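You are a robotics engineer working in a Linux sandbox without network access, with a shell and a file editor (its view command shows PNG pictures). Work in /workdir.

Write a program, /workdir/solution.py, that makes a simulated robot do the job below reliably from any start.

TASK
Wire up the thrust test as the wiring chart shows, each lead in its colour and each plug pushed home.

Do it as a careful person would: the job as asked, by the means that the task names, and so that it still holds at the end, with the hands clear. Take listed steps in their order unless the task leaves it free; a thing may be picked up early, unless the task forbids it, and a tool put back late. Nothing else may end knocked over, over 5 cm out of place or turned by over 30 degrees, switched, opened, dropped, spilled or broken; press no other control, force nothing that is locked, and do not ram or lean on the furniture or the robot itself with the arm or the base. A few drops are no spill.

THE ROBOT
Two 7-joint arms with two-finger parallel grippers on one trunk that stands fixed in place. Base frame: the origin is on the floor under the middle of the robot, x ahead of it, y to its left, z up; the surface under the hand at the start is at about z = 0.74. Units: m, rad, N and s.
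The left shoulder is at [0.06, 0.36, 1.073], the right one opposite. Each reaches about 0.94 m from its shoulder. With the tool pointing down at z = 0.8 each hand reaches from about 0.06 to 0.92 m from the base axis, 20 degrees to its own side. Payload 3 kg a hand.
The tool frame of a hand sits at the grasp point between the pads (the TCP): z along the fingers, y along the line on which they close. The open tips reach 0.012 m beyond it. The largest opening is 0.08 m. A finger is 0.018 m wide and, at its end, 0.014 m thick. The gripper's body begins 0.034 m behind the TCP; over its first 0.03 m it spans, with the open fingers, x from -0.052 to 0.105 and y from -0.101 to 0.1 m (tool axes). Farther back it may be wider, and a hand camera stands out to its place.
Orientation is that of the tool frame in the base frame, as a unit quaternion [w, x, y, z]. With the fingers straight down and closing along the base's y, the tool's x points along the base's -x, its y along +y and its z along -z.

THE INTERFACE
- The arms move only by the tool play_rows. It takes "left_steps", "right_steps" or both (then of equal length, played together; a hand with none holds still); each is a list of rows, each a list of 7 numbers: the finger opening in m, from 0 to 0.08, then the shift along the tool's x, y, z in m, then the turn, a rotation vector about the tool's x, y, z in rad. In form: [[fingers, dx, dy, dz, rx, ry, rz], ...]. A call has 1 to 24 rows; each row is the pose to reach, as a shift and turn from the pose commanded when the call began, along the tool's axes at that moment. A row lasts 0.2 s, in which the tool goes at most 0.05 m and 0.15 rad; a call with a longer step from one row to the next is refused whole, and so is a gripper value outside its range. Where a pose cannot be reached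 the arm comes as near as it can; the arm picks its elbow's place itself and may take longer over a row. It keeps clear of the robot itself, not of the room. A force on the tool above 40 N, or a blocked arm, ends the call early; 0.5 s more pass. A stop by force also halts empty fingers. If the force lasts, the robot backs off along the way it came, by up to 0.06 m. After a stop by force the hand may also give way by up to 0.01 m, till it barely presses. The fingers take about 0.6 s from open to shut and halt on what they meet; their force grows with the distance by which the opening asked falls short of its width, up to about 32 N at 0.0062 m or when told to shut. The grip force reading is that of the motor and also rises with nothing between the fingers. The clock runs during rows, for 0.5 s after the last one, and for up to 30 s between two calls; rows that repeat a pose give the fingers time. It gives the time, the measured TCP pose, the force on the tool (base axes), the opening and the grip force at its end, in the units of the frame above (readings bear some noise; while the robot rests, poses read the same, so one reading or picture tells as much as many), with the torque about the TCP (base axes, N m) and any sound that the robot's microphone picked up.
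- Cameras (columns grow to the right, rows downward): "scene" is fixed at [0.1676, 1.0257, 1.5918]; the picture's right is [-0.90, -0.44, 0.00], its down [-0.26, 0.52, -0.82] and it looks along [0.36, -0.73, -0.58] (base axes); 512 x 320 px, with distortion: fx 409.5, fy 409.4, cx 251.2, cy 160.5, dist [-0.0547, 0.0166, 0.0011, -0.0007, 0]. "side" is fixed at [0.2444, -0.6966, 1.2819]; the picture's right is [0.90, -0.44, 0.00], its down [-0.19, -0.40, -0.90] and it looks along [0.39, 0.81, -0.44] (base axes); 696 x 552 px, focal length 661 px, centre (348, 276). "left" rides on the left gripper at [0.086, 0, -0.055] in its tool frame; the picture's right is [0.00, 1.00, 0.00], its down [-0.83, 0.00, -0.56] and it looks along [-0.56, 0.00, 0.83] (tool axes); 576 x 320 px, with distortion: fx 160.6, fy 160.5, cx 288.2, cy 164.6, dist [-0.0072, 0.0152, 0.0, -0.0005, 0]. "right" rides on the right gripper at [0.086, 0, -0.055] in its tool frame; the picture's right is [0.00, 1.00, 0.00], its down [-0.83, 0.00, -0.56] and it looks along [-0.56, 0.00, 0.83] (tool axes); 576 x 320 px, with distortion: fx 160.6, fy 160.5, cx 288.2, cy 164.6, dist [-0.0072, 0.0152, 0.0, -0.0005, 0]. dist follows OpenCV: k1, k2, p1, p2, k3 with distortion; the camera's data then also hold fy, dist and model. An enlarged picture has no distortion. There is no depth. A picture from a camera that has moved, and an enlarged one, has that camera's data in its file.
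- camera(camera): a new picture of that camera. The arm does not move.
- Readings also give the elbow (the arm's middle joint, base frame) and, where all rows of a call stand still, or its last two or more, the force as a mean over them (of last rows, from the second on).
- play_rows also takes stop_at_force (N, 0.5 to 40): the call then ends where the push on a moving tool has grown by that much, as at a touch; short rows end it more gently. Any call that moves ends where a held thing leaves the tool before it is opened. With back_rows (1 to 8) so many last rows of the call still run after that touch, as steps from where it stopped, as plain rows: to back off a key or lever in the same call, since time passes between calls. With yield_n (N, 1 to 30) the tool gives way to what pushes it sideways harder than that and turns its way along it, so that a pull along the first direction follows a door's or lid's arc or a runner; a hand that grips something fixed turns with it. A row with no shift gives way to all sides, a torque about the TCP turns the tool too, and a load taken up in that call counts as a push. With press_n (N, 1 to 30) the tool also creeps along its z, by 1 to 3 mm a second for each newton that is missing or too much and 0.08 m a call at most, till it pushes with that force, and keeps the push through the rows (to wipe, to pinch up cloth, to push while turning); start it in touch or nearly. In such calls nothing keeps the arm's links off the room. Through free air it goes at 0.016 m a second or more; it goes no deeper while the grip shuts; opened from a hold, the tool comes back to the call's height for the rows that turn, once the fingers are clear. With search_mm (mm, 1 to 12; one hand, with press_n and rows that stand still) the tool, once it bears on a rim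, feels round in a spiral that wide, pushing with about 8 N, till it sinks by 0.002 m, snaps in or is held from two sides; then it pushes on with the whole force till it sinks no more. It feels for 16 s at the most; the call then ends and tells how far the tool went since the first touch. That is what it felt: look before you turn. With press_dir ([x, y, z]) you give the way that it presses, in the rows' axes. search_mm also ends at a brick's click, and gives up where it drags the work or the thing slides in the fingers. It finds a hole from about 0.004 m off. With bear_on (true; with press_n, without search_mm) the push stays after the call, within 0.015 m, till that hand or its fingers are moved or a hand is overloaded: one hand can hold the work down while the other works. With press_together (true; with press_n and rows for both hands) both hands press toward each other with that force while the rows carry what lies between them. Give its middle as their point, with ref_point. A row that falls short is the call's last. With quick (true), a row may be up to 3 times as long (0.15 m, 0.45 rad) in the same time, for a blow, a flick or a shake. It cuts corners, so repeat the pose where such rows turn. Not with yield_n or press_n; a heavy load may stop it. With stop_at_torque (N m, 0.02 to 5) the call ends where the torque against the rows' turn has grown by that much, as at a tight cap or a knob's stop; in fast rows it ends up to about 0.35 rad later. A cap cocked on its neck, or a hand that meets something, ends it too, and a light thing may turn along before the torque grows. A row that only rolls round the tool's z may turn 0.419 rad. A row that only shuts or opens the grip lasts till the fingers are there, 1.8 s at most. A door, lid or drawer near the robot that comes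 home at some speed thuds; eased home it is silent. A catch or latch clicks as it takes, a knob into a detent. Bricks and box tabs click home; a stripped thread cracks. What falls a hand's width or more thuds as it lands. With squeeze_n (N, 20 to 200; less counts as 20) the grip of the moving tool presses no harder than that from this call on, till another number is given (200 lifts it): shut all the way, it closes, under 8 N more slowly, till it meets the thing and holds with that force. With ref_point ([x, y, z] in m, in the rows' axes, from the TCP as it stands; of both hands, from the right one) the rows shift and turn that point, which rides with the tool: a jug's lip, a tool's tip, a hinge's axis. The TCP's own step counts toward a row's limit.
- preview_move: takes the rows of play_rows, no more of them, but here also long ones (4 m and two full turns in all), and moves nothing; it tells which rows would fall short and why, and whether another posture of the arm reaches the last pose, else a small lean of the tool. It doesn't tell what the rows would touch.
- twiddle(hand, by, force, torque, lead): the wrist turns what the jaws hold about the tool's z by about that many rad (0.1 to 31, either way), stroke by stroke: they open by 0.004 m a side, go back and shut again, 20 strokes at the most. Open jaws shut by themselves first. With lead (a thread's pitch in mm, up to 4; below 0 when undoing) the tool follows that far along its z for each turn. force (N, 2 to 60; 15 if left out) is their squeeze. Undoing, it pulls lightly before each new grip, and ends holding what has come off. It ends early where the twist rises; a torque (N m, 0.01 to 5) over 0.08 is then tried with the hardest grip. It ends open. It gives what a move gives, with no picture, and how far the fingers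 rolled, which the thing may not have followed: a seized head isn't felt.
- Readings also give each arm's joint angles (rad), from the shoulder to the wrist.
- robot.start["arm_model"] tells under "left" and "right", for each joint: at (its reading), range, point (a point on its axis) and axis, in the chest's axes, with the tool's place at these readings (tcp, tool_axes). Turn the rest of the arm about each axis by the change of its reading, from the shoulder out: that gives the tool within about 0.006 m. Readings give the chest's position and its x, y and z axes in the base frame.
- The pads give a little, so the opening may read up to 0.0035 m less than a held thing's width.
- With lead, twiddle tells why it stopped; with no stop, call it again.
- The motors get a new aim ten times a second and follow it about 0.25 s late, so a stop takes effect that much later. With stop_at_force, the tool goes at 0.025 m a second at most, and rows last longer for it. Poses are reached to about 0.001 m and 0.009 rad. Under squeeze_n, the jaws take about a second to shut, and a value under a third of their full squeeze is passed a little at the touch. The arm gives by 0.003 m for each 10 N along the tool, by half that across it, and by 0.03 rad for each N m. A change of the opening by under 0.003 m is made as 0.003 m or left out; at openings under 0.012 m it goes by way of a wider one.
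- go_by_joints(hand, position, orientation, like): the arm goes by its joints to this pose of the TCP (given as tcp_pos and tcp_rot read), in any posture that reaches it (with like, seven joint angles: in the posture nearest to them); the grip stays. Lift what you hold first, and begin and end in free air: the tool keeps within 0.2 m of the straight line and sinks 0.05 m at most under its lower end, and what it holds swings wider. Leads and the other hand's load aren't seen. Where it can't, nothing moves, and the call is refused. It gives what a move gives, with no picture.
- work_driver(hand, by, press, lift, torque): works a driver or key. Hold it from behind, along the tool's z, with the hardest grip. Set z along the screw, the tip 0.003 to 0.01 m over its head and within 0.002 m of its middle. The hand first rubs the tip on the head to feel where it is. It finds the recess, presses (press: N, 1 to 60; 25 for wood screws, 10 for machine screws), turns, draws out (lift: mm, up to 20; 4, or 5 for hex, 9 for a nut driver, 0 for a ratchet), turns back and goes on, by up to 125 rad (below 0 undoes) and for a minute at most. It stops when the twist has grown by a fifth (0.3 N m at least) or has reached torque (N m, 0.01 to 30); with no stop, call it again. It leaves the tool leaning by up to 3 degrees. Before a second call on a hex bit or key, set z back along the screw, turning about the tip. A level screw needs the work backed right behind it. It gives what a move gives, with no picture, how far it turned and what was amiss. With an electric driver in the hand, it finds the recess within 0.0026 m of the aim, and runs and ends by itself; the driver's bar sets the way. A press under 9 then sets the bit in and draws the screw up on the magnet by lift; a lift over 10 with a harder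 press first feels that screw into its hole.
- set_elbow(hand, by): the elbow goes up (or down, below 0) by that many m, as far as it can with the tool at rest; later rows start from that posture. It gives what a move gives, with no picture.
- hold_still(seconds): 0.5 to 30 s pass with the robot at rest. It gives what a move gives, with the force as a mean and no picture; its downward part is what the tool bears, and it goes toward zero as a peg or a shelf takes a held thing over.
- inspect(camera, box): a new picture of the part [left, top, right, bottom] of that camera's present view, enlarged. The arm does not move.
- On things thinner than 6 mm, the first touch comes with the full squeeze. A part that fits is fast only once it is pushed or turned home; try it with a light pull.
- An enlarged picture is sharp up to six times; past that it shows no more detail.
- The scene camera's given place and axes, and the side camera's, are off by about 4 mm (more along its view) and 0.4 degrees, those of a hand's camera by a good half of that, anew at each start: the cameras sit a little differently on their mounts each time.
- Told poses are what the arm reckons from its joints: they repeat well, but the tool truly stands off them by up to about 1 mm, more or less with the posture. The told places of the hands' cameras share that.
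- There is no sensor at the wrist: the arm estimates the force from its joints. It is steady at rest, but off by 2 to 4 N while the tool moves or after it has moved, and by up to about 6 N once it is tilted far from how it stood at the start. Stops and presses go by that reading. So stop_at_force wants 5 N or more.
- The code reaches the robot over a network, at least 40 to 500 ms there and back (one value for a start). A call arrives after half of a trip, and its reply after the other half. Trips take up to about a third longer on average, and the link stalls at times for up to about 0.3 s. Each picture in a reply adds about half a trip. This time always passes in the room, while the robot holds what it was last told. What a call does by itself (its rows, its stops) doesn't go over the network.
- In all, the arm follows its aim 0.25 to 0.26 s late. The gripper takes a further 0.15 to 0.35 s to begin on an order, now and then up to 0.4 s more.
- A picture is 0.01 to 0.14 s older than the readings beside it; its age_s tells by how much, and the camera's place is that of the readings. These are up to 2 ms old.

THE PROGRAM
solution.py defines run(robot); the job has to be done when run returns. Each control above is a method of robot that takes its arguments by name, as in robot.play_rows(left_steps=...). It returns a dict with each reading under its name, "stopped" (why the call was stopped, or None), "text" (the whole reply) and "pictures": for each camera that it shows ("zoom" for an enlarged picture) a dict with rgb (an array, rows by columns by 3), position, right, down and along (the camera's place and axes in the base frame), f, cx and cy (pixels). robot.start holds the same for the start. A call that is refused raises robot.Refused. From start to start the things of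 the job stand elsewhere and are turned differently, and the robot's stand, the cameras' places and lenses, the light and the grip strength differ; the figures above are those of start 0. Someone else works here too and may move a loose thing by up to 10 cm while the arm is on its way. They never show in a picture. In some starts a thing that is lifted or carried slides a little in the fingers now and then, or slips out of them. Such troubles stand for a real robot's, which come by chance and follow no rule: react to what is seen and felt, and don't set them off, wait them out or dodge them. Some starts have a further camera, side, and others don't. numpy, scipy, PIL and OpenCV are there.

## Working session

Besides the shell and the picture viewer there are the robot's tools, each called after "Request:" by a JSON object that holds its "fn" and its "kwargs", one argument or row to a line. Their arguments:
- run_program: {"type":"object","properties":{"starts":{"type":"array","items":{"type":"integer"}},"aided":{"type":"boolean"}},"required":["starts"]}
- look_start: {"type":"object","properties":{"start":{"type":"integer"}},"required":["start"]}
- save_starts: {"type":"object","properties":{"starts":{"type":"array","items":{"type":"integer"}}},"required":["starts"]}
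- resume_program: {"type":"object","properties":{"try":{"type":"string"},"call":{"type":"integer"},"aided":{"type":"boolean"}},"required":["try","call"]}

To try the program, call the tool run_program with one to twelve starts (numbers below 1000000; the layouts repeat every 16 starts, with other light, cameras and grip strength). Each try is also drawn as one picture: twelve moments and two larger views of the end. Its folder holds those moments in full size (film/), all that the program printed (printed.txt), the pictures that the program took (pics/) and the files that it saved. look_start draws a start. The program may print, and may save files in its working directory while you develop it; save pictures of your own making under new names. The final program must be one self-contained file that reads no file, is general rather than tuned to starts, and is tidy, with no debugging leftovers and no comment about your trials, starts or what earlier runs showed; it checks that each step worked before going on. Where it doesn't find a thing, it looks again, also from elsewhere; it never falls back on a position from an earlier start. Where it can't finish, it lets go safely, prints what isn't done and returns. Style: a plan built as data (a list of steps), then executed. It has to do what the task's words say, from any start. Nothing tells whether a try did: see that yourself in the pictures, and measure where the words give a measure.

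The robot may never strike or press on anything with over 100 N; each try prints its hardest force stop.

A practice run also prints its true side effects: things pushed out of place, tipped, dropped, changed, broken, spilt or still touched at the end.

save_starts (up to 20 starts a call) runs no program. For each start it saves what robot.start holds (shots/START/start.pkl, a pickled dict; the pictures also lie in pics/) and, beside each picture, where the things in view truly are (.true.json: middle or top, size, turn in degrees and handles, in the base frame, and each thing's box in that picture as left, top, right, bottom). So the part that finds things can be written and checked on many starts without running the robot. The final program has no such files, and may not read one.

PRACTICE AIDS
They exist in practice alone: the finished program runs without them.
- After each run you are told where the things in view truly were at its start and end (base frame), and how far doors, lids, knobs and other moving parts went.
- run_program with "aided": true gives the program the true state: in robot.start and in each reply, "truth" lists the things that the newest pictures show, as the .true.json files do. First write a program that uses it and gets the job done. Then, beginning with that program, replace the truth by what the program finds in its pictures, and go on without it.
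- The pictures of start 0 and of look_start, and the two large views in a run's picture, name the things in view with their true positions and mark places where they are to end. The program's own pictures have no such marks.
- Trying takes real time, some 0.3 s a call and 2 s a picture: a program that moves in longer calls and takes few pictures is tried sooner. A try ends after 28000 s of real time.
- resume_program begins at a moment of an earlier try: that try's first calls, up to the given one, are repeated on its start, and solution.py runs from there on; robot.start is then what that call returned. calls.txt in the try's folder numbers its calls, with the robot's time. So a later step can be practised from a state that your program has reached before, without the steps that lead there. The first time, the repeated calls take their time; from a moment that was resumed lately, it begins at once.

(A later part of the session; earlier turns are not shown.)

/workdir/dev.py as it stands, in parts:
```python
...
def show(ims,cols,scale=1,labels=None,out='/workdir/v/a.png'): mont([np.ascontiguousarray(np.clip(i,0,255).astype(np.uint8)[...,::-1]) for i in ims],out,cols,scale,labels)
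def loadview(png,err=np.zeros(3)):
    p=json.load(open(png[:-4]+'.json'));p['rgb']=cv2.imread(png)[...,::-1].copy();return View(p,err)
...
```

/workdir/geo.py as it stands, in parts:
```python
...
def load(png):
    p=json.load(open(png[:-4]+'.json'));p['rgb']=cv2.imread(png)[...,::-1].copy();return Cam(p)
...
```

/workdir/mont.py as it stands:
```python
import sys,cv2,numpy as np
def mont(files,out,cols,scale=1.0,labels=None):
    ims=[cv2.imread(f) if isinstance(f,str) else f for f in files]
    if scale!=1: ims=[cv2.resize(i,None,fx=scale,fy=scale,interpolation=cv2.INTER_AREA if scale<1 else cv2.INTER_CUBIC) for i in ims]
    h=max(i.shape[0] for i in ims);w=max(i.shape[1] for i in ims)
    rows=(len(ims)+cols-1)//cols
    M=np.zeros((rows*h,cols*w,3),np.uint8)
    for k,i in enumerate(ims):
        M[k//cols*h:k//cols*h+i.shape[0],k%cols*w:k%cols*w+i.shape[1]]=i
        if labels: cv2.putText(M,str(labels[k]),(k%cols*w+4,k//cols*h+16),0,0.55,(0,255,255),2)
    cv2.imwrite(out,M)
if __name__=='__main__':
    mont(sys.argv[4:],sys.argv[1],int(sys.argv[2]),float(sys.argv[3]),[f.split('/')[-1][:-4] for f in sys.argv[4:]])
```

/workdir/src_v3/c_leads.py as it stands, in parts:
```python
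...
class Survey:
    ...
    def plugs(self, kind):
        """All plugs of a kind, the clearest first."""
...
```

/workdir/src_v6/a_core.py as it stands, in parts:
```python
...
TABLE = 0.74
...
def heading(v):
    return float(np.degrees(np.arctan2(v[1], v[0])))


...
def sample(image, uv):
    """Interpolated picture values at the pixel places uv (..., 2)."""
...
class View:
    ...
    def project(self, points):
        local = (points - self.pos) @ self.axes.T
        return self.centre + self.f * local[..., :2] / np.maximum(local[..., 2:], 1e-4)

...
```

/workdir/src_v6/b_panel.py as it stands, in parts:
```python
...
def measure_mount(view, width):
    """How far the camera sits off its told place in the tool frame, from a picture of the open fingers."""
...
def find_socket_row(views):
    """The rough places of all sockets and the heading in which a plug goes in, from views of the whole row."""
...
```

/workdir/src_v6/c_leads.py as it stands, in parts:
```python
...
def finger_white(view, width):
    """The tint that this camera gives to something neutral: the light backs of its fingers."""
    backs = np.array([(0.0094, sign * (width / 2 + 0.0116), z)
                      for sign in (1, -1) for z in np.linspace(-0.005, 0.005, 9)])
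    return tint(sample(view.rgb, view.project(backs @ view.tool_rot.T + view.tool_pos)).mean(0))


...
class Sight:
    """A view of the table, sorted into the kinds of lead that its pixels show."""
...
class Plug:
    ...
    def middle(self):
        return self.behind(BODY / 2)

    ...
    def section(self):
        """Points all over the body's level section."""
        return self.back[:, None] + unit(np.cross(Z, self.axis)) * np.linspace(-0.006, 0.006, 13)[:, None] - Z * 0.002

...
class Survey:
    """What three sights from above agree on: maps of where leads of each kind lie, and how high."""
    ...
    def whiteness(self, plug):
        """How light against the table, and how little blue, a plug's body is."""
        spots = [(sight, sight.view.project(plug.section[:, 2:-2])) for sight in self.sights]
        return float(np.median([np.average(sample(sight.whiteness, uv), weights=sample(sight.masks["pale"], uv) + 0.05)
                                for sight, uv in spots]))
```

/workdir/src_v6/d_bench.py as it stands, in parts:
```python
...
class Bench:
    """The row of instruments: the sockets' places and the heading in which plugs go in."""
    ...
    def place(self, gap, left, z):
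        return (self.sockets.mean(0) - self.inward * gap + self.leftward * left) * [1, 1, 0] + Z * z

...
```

View /workdir/v/a.png

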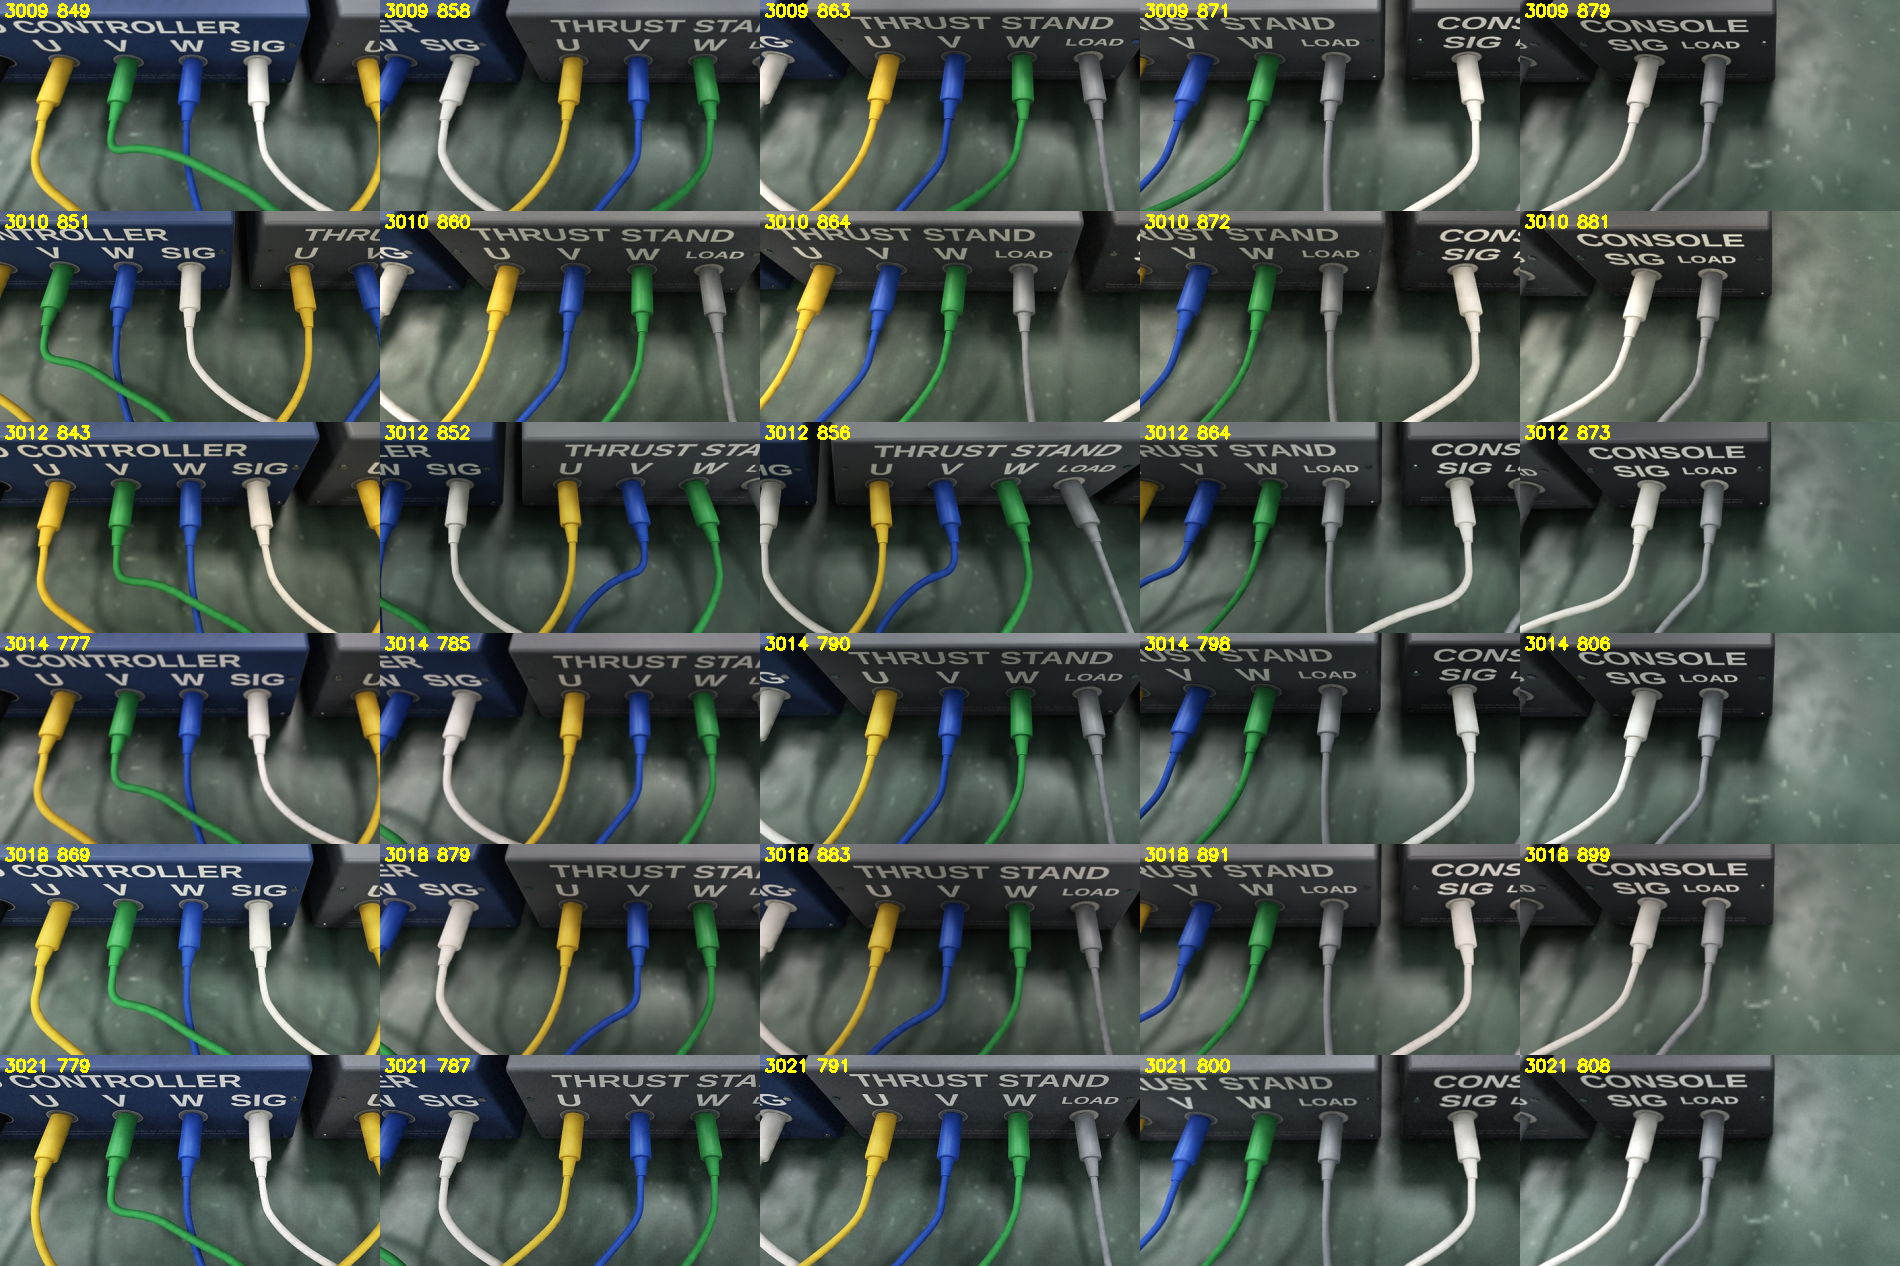

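Request:
{"fn": "run_program", "kwargs": {
  "starts": [3008,3011,3013,3015,3016,3017]
}}

```text
start 3008: the simulator could not run this start; take another

start 3011: the simulator could not run this start; take another

start 3013: the simulator could not run this start; take another

start 3015: the simulator could not run this start; take another

start 3016: the simulator could not run this start; take another

start 3017: the simulator could not run this start; take another
```

```bash
cd /workdir; ls runs | tail -8; free -m; df -h /workdir /tmp | cat; ps aux --sort=-%cpu | head -5; du -sh runs
```

```text
030_start3018
030_start3021
031_start3008
031_start3011
031_start3013
031_start3015
031_start3016
031_start3017
               total        used        free      shared  buff/cache   available
Mem:            3984         391        3328          13         522        3592
Swap:              0           0           0
Filesystem      Size  Used Avail Use% Mounted on
/dev/vda        252G   15G   67G  19% /
/dev/vda        252G   15G   67G  19% /
USER       PID %CPU %MEM    VSZ   RSS TTY      STAT START   TIME COMMAND
root         1  0.3  0.3  67144 15124 ?        S<Ll Dec30   5:16 /process_api --firecracker-init --addr 0.0.0.0:2024 --max-ws-buffer-size 32768 --block-local-connections --log-vsock-port 5002 --control-vsock-port 5001 --listen-vsock-port 2024 --tcp-readiness-only --auth-required
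root     11314  0.2  0.0      0     0 ?        I    16:51   0:14 [kdamond.0]
root     11890  0.0  0.0      0     0 ?        I    18:17   0:00 [kworker/0:0-virtio_vsock]
13G	runs
```

```bash
cd /workdir && ls -la runs/031_start3008 runs/031_start3017; cat runs/031_start3008/printed.txt; tail -3 runs/031_start3008/calls.txt; cmp solution.py sol_v6.py && echo same
```

```text
runs/031_start3008:
total 108
drwxr-xr-x   4 agent agent  4096 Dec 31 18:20 .
drwxr-xr-x 103 agent agent  4096 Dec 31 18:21 ..
drwxr-xr-x   2 agent agent  4096 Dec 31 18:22 .link
drwxr-xr-x   2 agent agent  4096 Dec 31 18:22 pics
-rw-r--r--   1 agent agent     0 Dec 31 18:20 printed.txt
-rw-r--r--   1 agent agent 90888 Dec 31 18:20 solution.py

runs/031_start3017:
total 112
drwxr-xr-x   4 agent agent  4096 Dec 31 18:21 .
drwxr-xr-x 103 agent agent  4096 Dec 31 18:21 ..
drwxr-xr-x   2 agent agent  4096 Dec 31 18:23 .link
drwxr-xr-x   2 agent agent  4096 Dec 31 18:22 pics
-rw-r--r--   1 agent agent    58 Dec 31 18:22 printed.txt
-rw-r--r--   1 agent agent 90888 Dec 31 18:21 solution.py
sametail: cannot open 'runs/031_start3008/calls.txt' for reading: No such file or directory
```

```bash
cd /workdir && for d in runs/031_*; do echo $d $(ls $d/pics | wc -l); cat $d/printed.txt; done
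```

```text
runs/031_start3008 76
runs/031_start3011 82
runs/031_start3013 76
runs/031_start3015 96
Setback: the white and the grey lead were not told apart.
runs/031_start3016 76
runs/031_start3017 84
Setback: the white and the grey lead were not told apart.
```

```bash
cd /workdir && ls runs/031_start3015/pics | tr '\n' ' '; echo; cat runs/031_start3015/pics/$(ls runs/031_start3015/pics | grep json | tail -1); echo; cat src/c_leads.py
```

```text
000_left.json 000_left.png 000_right.json 000_right.png 000_scene.json 000_scene.png 000_side.json 000_side.png 003_zoom.json 003_zoom.png 007_zoom.json 007_zoom.png 009_zoom.json 009_zoom.png 010_zoom.json 010_zoom.png 014_zoom.json 014_zoom.png 015_zoom.json 015_zoom.png 019_zoom.json 019_zoom.png 021_zoom.json 021_zoom.png 023_zoom.json 023_zoom.png 025_zoom.json 025_zoom.png 028_zoom.json 028_zoom.png 030_zoom.json 030_zoom.png 036_zoom.json 036_zoom.png 038_zoom.json 038_zoom.png 041_zoom.json 041_zoom.png 043_zoom.json 043_zoom.png 045_zoom.json 045_zoom.png 047_zoom.json 047_zoom.png 051_zoom.json 051_zoom.png 054_zoom.json 054_zoom.png 056_zoom.json 056_zoom.png 058_zoom.json 058_zoom.png 061_zoom.json 061_zoom.png 063_zoom.json 063_zoom.png 065_zoom.json 065_zoom.png 069_zoom.json 069_zoom.png 071_zoom.json 071_zoom.png 074_zoom.json 074_zoom.png 076_zoom.json 076_zoom.png 079_zoom.json 079_zoom.png 081_zoom.json 081_zoom.png 085_zoom.json 085_zoom.png 087_zoom.json 087_zoom.png 090_zoom.json 090_zoom.png 094_zoom.json 094_zoom.png 096_zoom.json 096_zoom.png 098_zoom.json 098_zoom.png 101_zoom.json 101_zoom.png 103_zoom.json 103_zoom.png 105_zoom.json 105_zoom.png 108_zoom.json 108_zoom.png 110_zoom.json 110_zoom.png 112_zoom.json 112_zoom.png 115_zoom.json 115_zoom.png 
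{"position": [0.5602, -0.1471, 1.0587], "right": [0.0014, 1.0, 0.0017], "down": [0.9256, -0.0019, 0.3784], "along": [0.3784, 0.001, -0.9256], "f": 289.3, "cx": 357.3, "cy": 241.7, "age_s": 0.02}
# ---------------------------------------------------------------- the leads

PIN, BODY, SLEEVE = 0.018, 0.028, 0.010
BODY_RADIUS, CABLE_RADIUS = 0.0065, 0.002
LYING = TABLE + BODY_RADIUS
STRIDE = 0.004
GRIP_BEHIND = 0.017

# Leads are told from the table by their tint; white and grey share one, but grey is darker and bluer.
LEAD_TINTS = {"red": (0.97, -0.09), "yellow": (0.13, -0.88), "green": (-0.73, -0.54), "blue": (-0.36, 0.66)}
KINDS = [*LEAD_TINTS, "black", "pale"]


def kind_of(colour):
    return colour if colour in KINDS else "pale"


def shades_of(kind):
    """The kinds that a plug's pixels may be sorted into: a black one has light spots, and a pale one dark flanks."""
    return [kind] if kind in LEAD_TINTS else ["black", "pale"]


def ramp(value, low, high):
    return np.clip((value - low) / (high - low), 0, 1)


def disc(radius):
    return cv2.getStructuringElement(cv2.MORPH_ELLIPSE, (2 * radius + 1,) * 2)


def finger_white(view, width):
    """The tint that this camera gives to something neutral: the light backs of its fingers."""
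    backs = np.array([(0.0094, sign * (width / 2 + 0.0116), z)
                      for sign in (1, -1) for z in np.linspace(-0.005, 0.005, 9)])
    return tint(sample(view.rgb, view.project(backs @ view.tool_rot.T + view.tool_pos)).mean(0))


def finger_mask(view, width):
    """The pixels that the hand's own fingers may cover."""
    tip, neck, root = (0.008, 0.0095, 0.0145), (-0.007, 0.0095, 0.0145), (-0.034, 0.012, 0.03)
    mask = np.zeros(view.rgb.shape[:2], np.uint8)
    for sign in (1, -1):
        for levels in ((tip, neck), (neck, root)):
            corners = np.array([(x, sign * (width / 2 + y), z) for z, half, thick in levels
                                for x in (-half, half) for y in (0.0, thick)])
            uv = view.project(corners @ view.tool_rot.T + view.tool_pos)
            cv2.fillConvexPoly(mask, cv2.convexHull(np.int32(np.round(uv))), 1)
    return cv2.dilate(mask, np.ones((5, 5))) > 0


class Sight:
    """A view of the table, sorted into the kinds of lead that its pixels show."""

    def __init__(self, view, hand, bench):
        self.view = view
        pixels = np.stack(np.meshgrid(*map(np.arange, view.size)), -1)
        self.unseen = (bench.gap(view.on_plane(pixels, Z * TABLE, Z)) < 0.003) | (view.ray(pixels)[..., 2] > -0.05)
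        self.unseen |= finger_mask(view, hand.width)
        tints = tint(cv2.GaussianBlur(view.rgb, (0, 0), 0.7)) - hand.white * [1, 1, 0]
        table = self.table_behind(tints)
        change = tints - table
        matt = np.percentile(table[..., 2][~self.unseen], 30)
        self.whiteness = np.float32(tints @ [1, -1, 1] - 0.5 * matt + 0.12 * ramp(view.rgb.min(2), 244, 253))
        self.glare = np.float32(ramp(table[..., 2] - matt, 0.15, 0.3))
        self.masks = {}
        for kind, aim in LEAD_TINTS.items():
            toward = aim - table[..., :2]
            size = np.sum(toward ** 2, -1)
            share = np.sum(change[..., :2] * toward, -1) / size
            aside = np.abs(change[..., 0] * toward[..., 1] - change[..., 1] * toward[..., 0]) / size
            self.masks[kind] = ramp(share, 0.35, 0.8) * ramp(aside / np.maximum(share, 0.1), 0.5, 0.3)
        fringe = cv2.dilate(ramp(sum(self.masks.values()), 0.1, 0.4), np.ones((5, 5)))
        plain = ramp(np.linalg.norm(tints[..., :2], axis=-1), 0.26, 0.18) * (1 - fringe)
        neutral = change[..., :2].sum(-1) / np.maximum(-table[..., :2].sum(-1), 0.1)
        flank = disc(self.pixels(0.0025))
        light = cv2.dilate(ramp(neutral, 0.4, 0.7) * ramp(change[..., 2], 0.1, 0.25) * ~self.unseen, flank)
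        self.masks["pale"] = plain * ramp(neutral, 0.35, 0.75) * light
        self.masks["black"] = (plain * ramp(np.minimum(neutral, 1) - change[..., 2], 0.5, 1.0)
                               * ramp(-change[..., 2], 0.05, 0.25) * (1 - light))
        self.masks = {kind: np.float32(mask * ~self.unseen) for kind, mask in self.masks.items()}

    def pixels(self, length):
        """How many pixels a length on the table spans."""
        return max(2, int(length * self.view.f / (self.view.pos[2] - TABLE)))

    def table_behind(self, tints):
        """The tint of the bare table around each pixel."""
        step = self.pixels(0.005)
        _, nearest = ndimage.distance_transform_edt(self.unseen[::step, ::step], return_indices=True)
        small = cv2.blur(tints, (3, 3))[::step, ::step][tuple(nearest)]
        rough = ndimage.median_filter(small, (11, 11, 1))
        bare = np.where(np.linalg.norm(small - rough, axis=-1, keepdims=True) > 0.25, rough, small)
        return cv2.resize(ndimage.median_filter(bare, (11, 11, 1)), tuple(self.view.size))

    def covered(self, *kinds):
        """Where a lead of these kinds could lie without showing."""
        others = sum(mask for other, mask in self.masks.items() if other not in kinds)
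        return np.maximum(cv2.dilate(np.minimum(others, 1), np.ones((3, 3))), self.unseen)

    def shape(self, kind):
        """The view, mask and cover to fit an outline to."""
        kinds = shades_of(kind)
        return self.view, np.minimum(sum(self.masks[kind] for kind in kinds), 1), self.covered(*kinds)


@dataclass
class Plug:
    """The middle of the face that the pin stands on, and the way the pin points."""
    shoulder: np.ndarray
    axis: np.ndarray

    def behind(self, length):
        return self.shoulder - self.axis * length

    @property
    def middle(self):
        return self.behind(BODY / 2)

    @property
    def back(self):
        """Points along the top of the body."""
        return self.behind(np.linspace(0.004, BODY - 0.004, 6)[:, None]) + Z * BODY_RADIUS * 0.6

    @property
    def section(self):
        """Points all over the body's level section."""
        return self.back[:, None] + unit(np.cross(Z, self.axis)) * np.linspace(-0.006, 0.006, 13)[:, None] - Z * 0.002

    @property
    def pitch(self):
        return float(np.degrees(np.arcsin(np.clip(self.axis[2], -1, 1))))

    def overlaps(self, other):
        apart = (self.middle - other.middle)[:2]
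        along = apart @ unit(other.axis[:2])
        return abs(along) < 0.8 * BODY and apart @ apart - along ** 2 < 0.01 ** 2


def plug_template(x, y, yaw):
    """Weights that score a plug with its middle at x = y = 0 and its pin toward yaw."""
    along, aside = (x * d[0] + y * d[1] for d in (direction(yaw), direction(yaw + 90)))
    aside, end = np.abs(aside), BODY / 2
    parts = [(1.0, -end + 0.001, end - 0.001, 0.0025, 0.0055), (0.3, -end + 0.001, end - 0.001, 0.0, 0.0025),
             (0.3, -end - SLEEVE - 0.008, -end - 0.001, 0.0, 0.0025), (-0.4, -end, end, 0.009, 0.012),
             (-0.5, end + 0.004, end + 0.012, 0.003, 0.007), (-0.2, end + PIN + 0.001, end + PIN + 0.006, 0.0, 0.004),
             (-0.3, -end - 0.012, -end - 0.004, 0.0055, 0.009)]
    zones = [(along > back) & (along < front) & (aside >= inner) & (aside < outer)
             for _, back, front, inner, outer in parts]
    return sum(part[0] * zone / zone.sum() for part, zone in zip(parts, zones))


def side_outline(view, shoulder, axis):
    """Pixels on the outline of plugs' bodies and sleeves (..., n, 2), with the outward normals."""
    shoulder, axis = shoulder[..., None, :], axis[..., None, :]
    to_eye = view.pos - shoulder
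    ahead = np.sum(to_eye * axis, -1, keepdims=True)
    near = to_eye - ahead * axis
    distance = np.linalg.norm(near, axis=-1, keepdims=True)
    near = near / distance
    side = np.cross(axis, near)
    edge = np.arccos(np.minimum(BODY_RADIUS / distance, 1))
    points, tangents = [], []
    back = np.r_[np.linspace(0.002, BODY - 0.002, 7), BODY + SLEEVE * np.array([0.3, 0.55, 0.8])][:, None]
    radius = np.where(back < BODY, BODY_RADIUS - 0.0001, 0.0042 - 0.12 * (back - BODY))
    for sign in (1, -1):
        points.append(shoulder - axis * back + radius * (near * np.cos(edge) + sign * side * np.sin(edge)))
        tangents.append(axis + 0 * back)
    for end, faces_eye in ((0.0, ahead > 0), (BODY, ahead < -BODY)):
        shares = np.linspace(-0.85, 0.85, 10)[:, None]
        angle = np.where(faces_eye, np.pi + shares * (np.pi - edge), shares * edge)
        points.append(shoulder - axis * end + (BODY_RADIUS - 0.0002) * (near * np.cos(angle) + side * np.sin(angle)))
        tangents.append(side * np.cos(angle) - near * np.sin(angle))
    points, tangents = np.concatenate(points, -2), np.concatenate(tangents, -2)
    uv = view.project(points)
    normals = (view.project(points + 1e-4 * tangents) - uv)[..., ::-1] * [1, -1]
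    outward = np.sign(np.sum(normals * (uv - view.project(shoulder - axis * BODY / 2)), -1, keepdims=True))
    return uv, normals * outward / np.maximum(np.linalg.norm(normals, axis=-1, keepdims=True), 1e-9)


def rear_outline(view, shoulder, axis, blur):
    """The part of that outline that shows against the table when the plug is in a socket, `blur` pixels wider."""
    uv, normals = (part[np.r_[5:10, 15:20, 30:33, 37:40]] for part in side_outline(view, shoulder, axis))
    return uv + blur * normals, normals


def end_outline(view, shoulder, axis):
    """The same for the rounded top and bottom of plugs' bodies that are seen from nearly straight behind."""
    angles = np.linspace(0, 2 * np.pi, 48, endpoint=False)[:, None]
    upright = np.cross(axis, view.axes[0])[..., None, :]
    rim = (BODY_RADIUS - 0.0002) * (view.axes[0] * np.cos(angles) + upright * np.sin(angles))
    uv = view.project(np.concatenate([(shoulder - axis * back)[..., None, :] + rim for back in (0, BODY)], -2))
    normals = direction(np.r_[np.arange(30, 151, 7.5), np.arange(210, 331, 7.5)])[:, :2]
    return np.take_along_axis(uv, np.argmax(uv @ normals.T, -2)[..., None], -2), normals


def fit_outline(pictures, outline, model, guess, leeway, reach):
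    """Moves a plug model onto the edges of masks, given as (view, mask, covered).

    Gives the model's numbers and the share of its outline that was found. `leeway` tells how far each number
    may stray from the guess, and `reach` how far edges are sought, in metres."""
    numbers = np.array(guess, float)
    for within in (reach, reach / 2, 0.0012):
        edges = []
        for view, mask, covered in pictures:
            shoulder, *rest = model(numbers)
            uv, normals = outline(view, shoulder, *rest)
            scale = view.f / ((shoulder - view.pos) @ view.axes[2])
            offsets = np.linspace(-1, 1, 25) * max(within * scale, 2.0)
            half = max(1.5, 0.0007 * scale)
            line = uv[:, None] + offsets[:, None] * normals[:, None]
            inner, outer = line - half * normals[:, None], line + half * normals[:, None]
            drop = sample(mask, inner) - sample(mask, outer) + 0.5 * (
                sample(mask, (line + inner) / 2) - sample(mask, (line + outer) / 2))
            offset, strength = peak_offsets(drop - 0.1 * (offsets / offsets[-1]) ** 2, offsets)
            found = uv + offset[:, None] * normals
            clear = (sample(covered, found + half * normals) < 0.5) & view.contains(found, 2)
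            edges.append((view, found, normals, ramp(strength, 0.4, 0.9) * clear, scale))

        def misfit(p):
            errors = [np.sum((outline(view, *model(p))[0] - found) * normals, 1) * weight / max(0.4, 0.0002 * scale)
                      for view, found, normals, weight, scale in edges]
            return np.concatenate([*errors, (p - guess) / leeway])

        fit = least_squares(misfit, numbers, x_scale=leeway, loss="soft_l1", max_nfev=12)
        numbers = fit.x
    weights = np.concatenate([weight for _, _, _, weight, _ in edges])
    return numbers, float(np.mean((weights > 0.3) & (np.abs(fit.fun[:len(weights)]) < 2.5 * weights)))


def fit_plug(sights, kind, plug, leeway=(0.005, 0.005, 0.003, 10, 5), reach=0.003):
    """A plug on the table, refined in several sights, and the share of its outline that they show."""
    def model(p):
        axis = direction(p[3], p[4])
        return p[:3] + axis * BODY / 2, axis

    pictures = [sight.shape(kind) for sight in sights]
    guess = [*plug.middle, heading(plug.axis), plug.pitch]
    numbers, share = fit_outline(pictures, side_outline, model, guess, np.array(leeway), reach)
    return Plug(*model(numbers)), share


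def fit_seat(sights, kind, seated):
    """How far a plug stands out of its place in a socket; None if none shows there."""
    def model(p):
        return seated.behind(p[0]) + np.cross(Z, seated.axis) * p[1], seated.axis, p[2]

    pictures = [sight.shape(kind) for sight in sights]
    fits = [fit_outline(pictures, rear_outline, model, [out, 0.0, 0.5], np.array([0.003, 0.001, 0.7]), 0.0025)
            for out in np.arange(0, PIN, 0.004)]
    (out, *_), share = max(fits, key=lambda fit: fit[1])
    print(f"   seat {kind} out {out * 1000:.1f} share {share:.2f}", [round(f[1], 2) for f in fits])  # dev
    return out if share > 0.33 else None


def fit_hold(sight, kind, expected):
    """Where a plug sits between the fingers (tool frame), from a sight with the table behind it; None if none shows."""
    view, mask, covered = sight.shape(kind)
    above, pivot = np.cross(expected.axis, -Y), expected.behind(GRIP_BEHIND)

    def in_tool(p):
        turn = np.radians(p[..., 1:])
        axis = expected.axis * np.cos(turn) + above * np.sin(turn)
        return pivot + above * p[..., :1] + axis * GRIP_BEHIND, axis

    def model(p):
        shoulder, axis = in_tool(p)
        return shoulder @ view.tool_rot.T + view.tool_pos, axis @ view.tool_rot.T

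    leeway = np.array([0.002, 6])
    grid = np.mgrid[-6:9.1:0.4, -45:46:1.5].reshape(2, -1).T * [0.001, 1]
    uv, normals = end_outline(view, *model(grid))
    inner, outer = sample(mask, uv - 3 * normals), sample(np.maximum(mask, covered), uv + 3 * normals)
    score = np.mean(inner * (1 - outer) - 0.5 * (1 - inner) * (1 - sample(covered, uv - 3 * normals)), 1)
    guess = grid[np.argmax(score - 0.025 * np.linalg.norm(grid / leeway, axis=1))]
    numbers, share = fit_outline([(view, mask, covered)], end_outline, model, guess, leeway, 0.0012)
    return Plug(*in_tool(numbers)) if share > 0.25 else None


class Survey:
    """What three sights from above agree on: maps of where leads of each kind lie, and how high."""
    RES = 0.0015
    LEVELS = TABLE + 0.0025 + 0.004 * np.arange(16)

    def __init__(self, sights, centre, size):
        self.sights = sights
        self.origin = np.asarray(centre[:2]) - np.asarray(size) / 2
        self.shape = tuple(int(length / self.RES) for length in size)
        self.seen = np.min([self.lift(sight, np.float32(~sight.unseen), self.LEVELS[:1])[0] for sight in sights], 0) > 0.5  # dev
        self.volumes, self.maps, self.heights, self.tall = {}, {}, {}, {}
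        for kind in KINDS:
            masks = [cv2.GaussianBlur(sight.masks[kind], (0, 0), 0.7) for sight in sights]
            covers = [np.maximum(sight.covered(kind), sight.glare * (kind == "pale")) for sight in sights]
            volume = self.volumes[kind] = self.agree(masks, covers, self.LEVELS)
            lying = [cv2.dilate(self.drop(sight, volume[:2]), np.ones((3, 3))) for sight in sights]
            raised = self.agree([np.maximum(mask - 1.5 * part, 0) for mask, part in zip(masks, lying)],
                                [np.maximum(cover, part) for cover, part in zip(covers, lying)], self.LEVELS[2:])
            sure = np.concatenate([volume[:2], np.minimum(volume[2:], 1.5 * raised)])
            self.maps[kind] = sure.max(0)
            around = ndimage.uniform_filter(sure + volume, (1, 3, 3)) - 0.01 * np.arange(len(volume))[:, None, None]
            self.heights[kind] = np.float32(self.LEVELS[around.argmax(0)])
            thick = cv2.morphologyEx(np.uint8(self.maps[kind] > 0.45), cv2.MORPH_OPEN, disc(3))
            off_table = self.heights[kind] > self.LEVELS[0] + 0.001
            self.tall[kind] = np.float32((cv2.dilate(thick, disc(1)) > 0) | off_table)
        self.plugs = {kind: self.find_plugs(kind) for kind in KINDS}
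        self.pins = np.zeros(self.shape, np.float32)
        for plug in sum(self.plugs.values(), []):
            pin = self.cells([plug.shoulder, plug.behind(0.002 - PIN)])
            cv2.polylines(self.pins, [np.int32(np.round(pin))], False, 1, 2)

    def homography(self, view, z):
        """From the cells of a map at height z (rows along x, columns along y) to a view's pixels."""
        lens = np.array([[view.f, 0, view.centre[0]], [0, view.f, view.centre[1]], [0, 0, 1]]) @ view.axes
        return lens @ np.stack([Y * self.RES, X * self.RES, np.r_[self.origin, z] - view.pos], 1)

    def lift(self, sight, image, levels, outside=0.0):
        """An image as it would lie at each of these heights."""
        return np.array([cv2.warpPerspective(image, self.homography(sight.view, z), self.shape[::-1],
                                             borderValue=outside, flags=cv2.INTER_LINEAR | cv2.WARP_INVERSE_MAP)
                         for z in levels])

    def drop(self, sight, layers):
        """The lowest layers of a volume as a sight would show them."""
        return np.max([cv2.warpPerspective(layer, self.homography(sight.view, z), tuple(sight.view.size))
                       for layer, z in zip(layers, self.LEVELS)], 0)

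    def agree(self, masks, covers, levels):
        """Where in space two sights show something and the third does not deny it."""
        shown = np.array([self.lift(sight, mask, levels) for sight, mask in zip(self.sights, masks)])
        hidden = np.array([self.lift(sight, cover, levels, 1.0) for sight, cover in zip(self.sights, covers)])
        second = np.minimum(shown[:2].max(0), np.maximum(shown[:2].min(0), shown[2]))
        return np.sqrt(np.maximum(shown, 0.45 * hidden).min(0) * second)

    def cells(self, points):
        return ((np.asarray(points)[..., :2] - self.origin) / self.RES)[..., ::-1]

    def read(self, image, points, outside=0.0):
        cells = self.cells(points)
        inside = np.all((cells >= 0) & (cells < np.array(self.shape[::-1]) - 1), -1)
        return np.where(inside, sample(np.float32(image), cells), outside)

    def find_plugs(self, kind):
        """All plugs of a kind, the clearest first."""
        reach, yaws = int(0.038 / self.RES), np.arange(0, 360, 10)
        x, y = np.mgrid[-reach:reach + 1, -reach:reach + 1] * self.RES
        templates = np.float32([plug_template(x, y, yaw).ravel() for yaw in yaws])
        candidates = []
        for level in range(1, 12, 2):
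            layer = self.volumes[kind][level]
            cells = np.nonzero(cv2.blur(layer, (5, 5)) > 0.55)
            patches = np.lib.stride_tricks.sliding_window_view(np.pad(layer, reach), x.shape)[cells]
            scores = patches.reshape(-1, x.size) @ templates.T - 0.01 * level
            places = self.origin + np.stack(cells, 1) * self.RES
            candidates += [(row.max(), yaws[row.argmax()], *place, self.LEVELS[level])
                           for row, place in zip(scores, places) if row.max() > 0.82]
        tried, found, clearness = [], [], []
        for _, yaw, *middle in sorted(candidates, reverse=True):
            rough = Plug(middle + direction(yaw) * BODY / 2, direction(yaw))
            if len(tried) < 10 and not any(map(rough.overlaps, tried + found)):
                tried.append(rough)
                plug, share = fit_plug(self.sights, kind, rough)
                fill = np.median([np.mean(sample(sight.masks[kind], sight.view.project(plug.section)))
                                  for sight in self.sights])
                if share > 0.3 and fill > 0.6 and share + fill > 1.1 and not any(map(plug.overlaps, found)):
                    found.append(plug)
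                    clearness.append(share + fill)
        return [found[k] for k in np.argsort(clearness)[::-1]]

    def trace(self, kind, plug, ends):
        """Points along the cable that leaves a plug, up to one of the given cable ends or as far as it shows."""
        shown = cv2.GaussianBlur(self.maps[kind], (0, 0), 0.8)
        hidden = np.max([self.maps[other] for other in KINDS if other != kind], 0)
        beside = cv2.dilate(shown, disc(7))
        gain = np.maximum(shown, 0.3 * np.minimum(cv2.dilate(hidden, np.ones((5, 5))), 2 * beside)) - 0.35
        paths = plug.behind(BODY + SLEEVE)[None, None, :2]
        yaws, totals, best = np.array([heading(-plug.axis)]), np.zeros(1), (0.0, paths[0])
        turns = np.array([-30, -20, -11, -4, 0, 4, 11, 20, 30])
        for count in range(95):
            new_yaws = (yaws[:, None] + turns).ravel()
            parents = np.repeat(np.arange(len(yaws)), len(turns))
            points = paths[parents, -1] + STRIDE * direction(new_yaws)[:, :2]
            again = np.linalg.norm(paths[parents, :-4] - points[:, None], axis=-1).min(1, initial=1.0) < 0.004
            new_totals = (totals[parents] + np.where(again, -0.1, self.read(gain, points, -0.35))
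                          - np.tile(0.25 * (turns / 30) ** 2, len(yaws)))
            order = np.argsort(-new_totals)
            _, first = np.unique(np.round(np.c_[points / 0.002, new_yaws / 15])[order], axis=0, return_index=True)
            keep = order[np.sort(first)[:120]]
            paths = np.concatenate([paths[parents[keep]], points[keep, None]], 1)
            yaws, totals = new_yaws[keep], new_totals[keep]
            if totals[0] > best[0]:
                best = (totals[0], paths[0])
            arrived = count > 30 and any(np.linalg.norm(paths[0, -1] - end[:2]) < 0.005 for end in ends)
            if arrived or totals[0] < best[0] - 3:
                break
        return np.c_[best[1], ndimage.median_filter(self.read(self.heights[kind], best[1], TABLE), 5, mode="nearest")]

    def whiteness(self, plug):
        """How light against the table, and how little blue, a plug's body is."""
        spots = [(sight, sight.view.project(plug.section[:, 2:-2])) for sight in self.sights]
        return float(np.median([np.average(sample(sight.whiteness, uv), weights=sample(sight.masks["pale"], uv) + 0.05)
                                for sight, uv in spots]))
```

```bash
cd /workdir && cat dev.py spy.py devrun.py t56.py
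```

```text
import glob,pickle,json,sys,time
exec(''.join(open(f).read() for f in sorted(glob.glob('/workdir/src/[a-y]_*.py'))))
View.__init__.__defaults__=(CAMERA_AT,)
from mont import mont
np.set_printoptions(precision=4,suppress=True,linewidth=200)
def show(ims,cols,scale=1,labels=None,out='/workdir/v/a.png'): mont([np.ascontiguousarray(np.clip(i,0,255).astype(np.uint8)[...,::-1]) for i in ims],out,cols,scale,labels)
def loadview(png,err=np.zeros(3)):
    p=json.load(open(png[:-4]+'.json'));p['rgb']=cv2.imread(png)[...,::-1].copy();return View(p,err)
from types import SimpleNamespace as NS
DRAW=dict(red=(255,40,40),yellow=(255,230,0),green=(0,220,0),blue=(60,90,255),black=(150,60,200),pale=(255,255,255))
def loadrun(d):
    log,calls,extra=pickle.load(open(d+'/log.pkl','rb'));hands={}
    for l in log:
        if l['side'] not in hands and (l['tag']=='finger' or 'calibrate' in l['stack']):
            e=measure_mount(View(l['pic'],np.zeros(3)),l['width']);hands[l['side']]=(e,finger_white(View(l['pic'],e),l['width']))
    B=Bench(np.array(extra['sockets']),extra['yaw'])
    def sight(l):
        e,w=hands[l['side']];return Sight(View(l['pic'],e),NS(width=l['width'],white=w),B)
    return log,calls,B,sight
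def mapimg(S,k=1.5):
    im=sum(S.maps[c][...,None]*np.array(DRAW[c]) for c in KINDS)+(~S.seen)[...,None]*40
    return cv2.resize(np.clip(im,0,255).astype(np.uint8),None,fx=k,fy=k)
def drawlead(im,S,plugs,traces,k=1.5):
    q=lambda p:tuple(int(v) for v in (S.cells(p)+0.5)*k)
    for p in plugs: cv2.arrowedLine(im,q(p.behind(BODY)),q(p.behind(-PIN)),(0,255,255),1,tipLength=0.2)
    for t in traces:
        for p in t[::2]: cv2.circle(im,q(p),1 if p[2]<0.748 else 2,(0,0,0) if p[2]<0.748 else (255,128,0),-1)
def trueplugs(truth):
    return [(t['name'].split()[0],np.array(t['centre'])-direction(t['yaw']+90,90-t['tilt'])*(0.004 if t['size'][2]>0.054 else 0.002),t['yaw']+90,t['tilt']) for t in truth if t['name'].endswith('plug')]

# ---- development logging
import pickle,time
LIMIT=4500
class Spy:
    def __init__(s,r): s.r=r;s.start=r.start;s.Refused=r.Refused;s.truth=[];s.log=[];s.calls=[];s.tag='';s.last=r.start;s.n=0;s.fh=open('looks.pkl','wb')
    def __getattr__(s,n):
        f=getattr(s.r,n)
        def g(**k):
            if s.last['clock']>LIMIT: raise TimeoutError('dev limit')
            s.n+=1
            o=f(**k)
            if 'clock' in o: s.last=o
            import sys
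            fr=sys._getframe(1);st=[]
            while fr and len(st)<8:
                st.append(fr.f_code.co_name);fr=fr.f_back
            if n=='inspect':
                s.truth=o.get('truth',[])
                pickle.dump(dict(n=s.n,tag=s.tag,stack=st,side=k['camera'],pic=o['pictures']['zoom'],truth=s.truth,width=s.last.get(k['camera']+'_grip_width')),s.fh);s.fh.flush()
            else: s.calls.append(dict(n=s.n,name=n,stack=st,args=k,reply={a:b for a,b in o.items() if a not in('pictures','truth')}))
            return o
        return g
real_run=run
def run(robot):
    spy=Spy(robot);J=[]
    init=Job.__init__
    def init2(s,r): init(s,r);J.append(s)
    Job.__init__=init2
    import builtins
    p=builtins.print;lines=[]
    builtins.print=lambda *a,**k:lines.append('[%d %.0fs] '%(spy.n,spy.last['clock'])+' '.join(map(str,a)))
    try: real_run(spy)
    except TimeoutError: print('dev limit reached')
    finally:
        builtins.print=p
        open('notes.txt','w').write('\n'.join(lines)+'\n')
        p(len(lines),'lines;',sum('Setback' in l for l in lines),'retries;',lines[-1] if lines else '')
        pickle.dump((spy.log,spy.calls,J[0].bench.__dict__ if J[0].bench else None),open('log.pkl','wb'))
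# pale plugs in the first surveys of a run
from dev import *
for d in sys.argv[1:]:
    log,calls,B,sight=loadrun('runs/'+d)
    L=[l for l in log if 'find_leads' in l['stack']];ims=[]
    for i in range(0,len(L),3):
        S_=[sight(l) for l in L[i:i+3]];v=S_[1].view
        c=v.on_plane(v.size/2,Z*TABLE,Z);S=Survey(S_,c,(0.4,0.48))
        print(d,L[i]['n'],L[i]['side'],c.round(2))
        for p in S.plugs['pale']:
            print('    ',p.middle.round(4),round(heading(p.axis)),round(S.whiteness(p),2),[round(float(sample(s.whiteness,s.view.project(p.section[:,2:-2])).mean()),2) for s in S_])
        if S.plugs['pale']: ims+=[l['pic']['rgb'][::-1,::-1] for l in L[i:i+3]]
    print([(n,p.round(3)) for n,p,_,_ in trueplugs(L[-1]['truth']) if n=='white'])
    show(ims,3,1)
```

```bash
cd /workdir && cat > t71.py <<'EOF'
# pale plugs in the first surveys of a run of the final build (from its pics)
from dev import *
import re
def loadpics(d):
    fs=sorted((int(re.search(r'(\d+)_zoom',f).group(1)),f) for f in glob.glob(d+'/pics/*_zoom.png'))
    hands={}
    for side,(n,f) in zip(('right','left'),fs[:2]):
        e=measure_mount(loadview(f),0.08);hands[side]=NS(e=e,width=0.08,white=finger_white(loadview(f,e),0.08))
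    views=[loadview(f,hands['left' if i<2 else 'right'].e) for i,(n,f) in enumerate(fs[2:6])]
    return fs,hands,Bench(*find_socket_row(views))
if __name__=='__main__':
  ims=[]
  for d in sys.argv[1:]:
    fs,hands,B=loadpics('runs/'+d)
    L=[x for x in fs if abs(json.load(open(x[1][:-4]+'.json'))['f']-289)<4][:12]
    for i in range(0,12,3):
        h=hands['left' if i<6 else 'right']
        S_=[Sight(loadview(f,h.e),h,B) for n,f in L[i:i+3]];v=S_[1].view
        c=B.place(0.17,[0.3,0.1,-0.1,-0.3][i//3],TABLE);S=Survey(S_,c,(0.4,0.48))
        print(d,L[i][0],c.round(2),h.white)
        for p in S.plugs['pale']:
            print('    ',p.middle.round(4),round(heading(p.axis)),round(S.whiteness(p),2),[round(float(sample(s.whiteness,s.view.project(p.section[:,2:-2])).mean()),2) for s in S_])
        if i>=6: ims+=[s.view.rgb[::-1,::-1] for s in S_]
  show(ims,3,1)
EOF
python3 t71.py 031_start3015 031_start3017
```

```text
031_start3015 54 [0.59 0.39 0.74] [ 0.0182 -0.0301  5.4739]
031_start3015 61 [0.59 0.19 0.74] [ 0.0182 -0.0301  5.4739]
     [0.7083 0.018  0.7492] 21 3.17 [3.17, 3.12, 3.21]
     [ 0.7256 -0.0295  0.7505] 21 3.17 [3.17, 3.11, 3.19]
031_start3015 69 [ 0.59 -0.01  0.74] [-0.0326 -0.0026  5.4003]
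     [0.7084 0.018  0.7468] 21 3.12 [3.18, 3.12, 3.12]
     [ 0.727  -0.0307  0.7468] 21 3.12 [3.17, 3.12, 3.11]
     [ 0.655  -0.1974  0.7462] -7 2.94 [3.01, 2.94, 2.94]
     [ 0.6493 -0.2491  0.7456] -7 2.95 [3.0, 2.94, 2.95]
031_start3015 76 [ 0.59 -0.21  0.74] [-0.0326 -0.0026  5.4003]
     [0.708  0.0178 0.7472] 19 3.13 [3.24, 3.08, 3.13]
     [ 0.726  -0.0309  0.7474] 20 3.09 [3.19, 3.07, 3.09]
     [ 0.6548 -0.1974  0.7456] -6 2.84 [2.95, 2.84, 2.84]
     [ 0.6489 -0.249   0.7457] -7 2.89 [2.99, 2.87, 2.89]
031_start3017 55 [0.59 0.35 0.74] [-0.0182 -0.0008  5.235 ]
031_start3017 62 [0.59 0.15 0.74] [-0.0182 -0.0008  5.235 ]
     [ 0.6663 -0.075   0.7459] -14 3.3 [3.31, 3.28, 3.3]
     [ 0.6458 -0.0926  0.7463] -1 3.3 [3.3, 3.3, 3.3]
031_start3017 70 [ 0.59 -0.05  0.74] [-0.0155 -0.0201  5.2966]
     [ 0.6663 -0.0751  0.7483] -18 3.27 [3.29, 3.24, 3.27]
     [ 0.6457 -0.0929  0.7495] -1 3.28 [3.3, 3.25, 3.28]
     [ 0.6749 -0.2943  0.7497] -3 2.91 [2.96, 2.9, 2.91]
     [ 0.6346 -0.0786  0.7851] -180 3.08 [3.3, 2.62, 2.82]
031_start3017 78 [ 0.59 -0.25  0.74] [-0.0155 -0.0201  5.2966]
     [ 0.6861 -0.3494  0.7469] 11 2.95 [2.99, 2.95, 2.94]
     [ 0.6669 -0.0751  0.7475] -17 3.2 [3.24, 3.2, 3.2]
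     [ 0.6766 -0.2982  0.7466] 11 2.91 [2.96, 2.91, 2.9]
     [ 0.647  -0.0934  0.7473] -3 3.22 [3.25, 3.22, 3.21]
```

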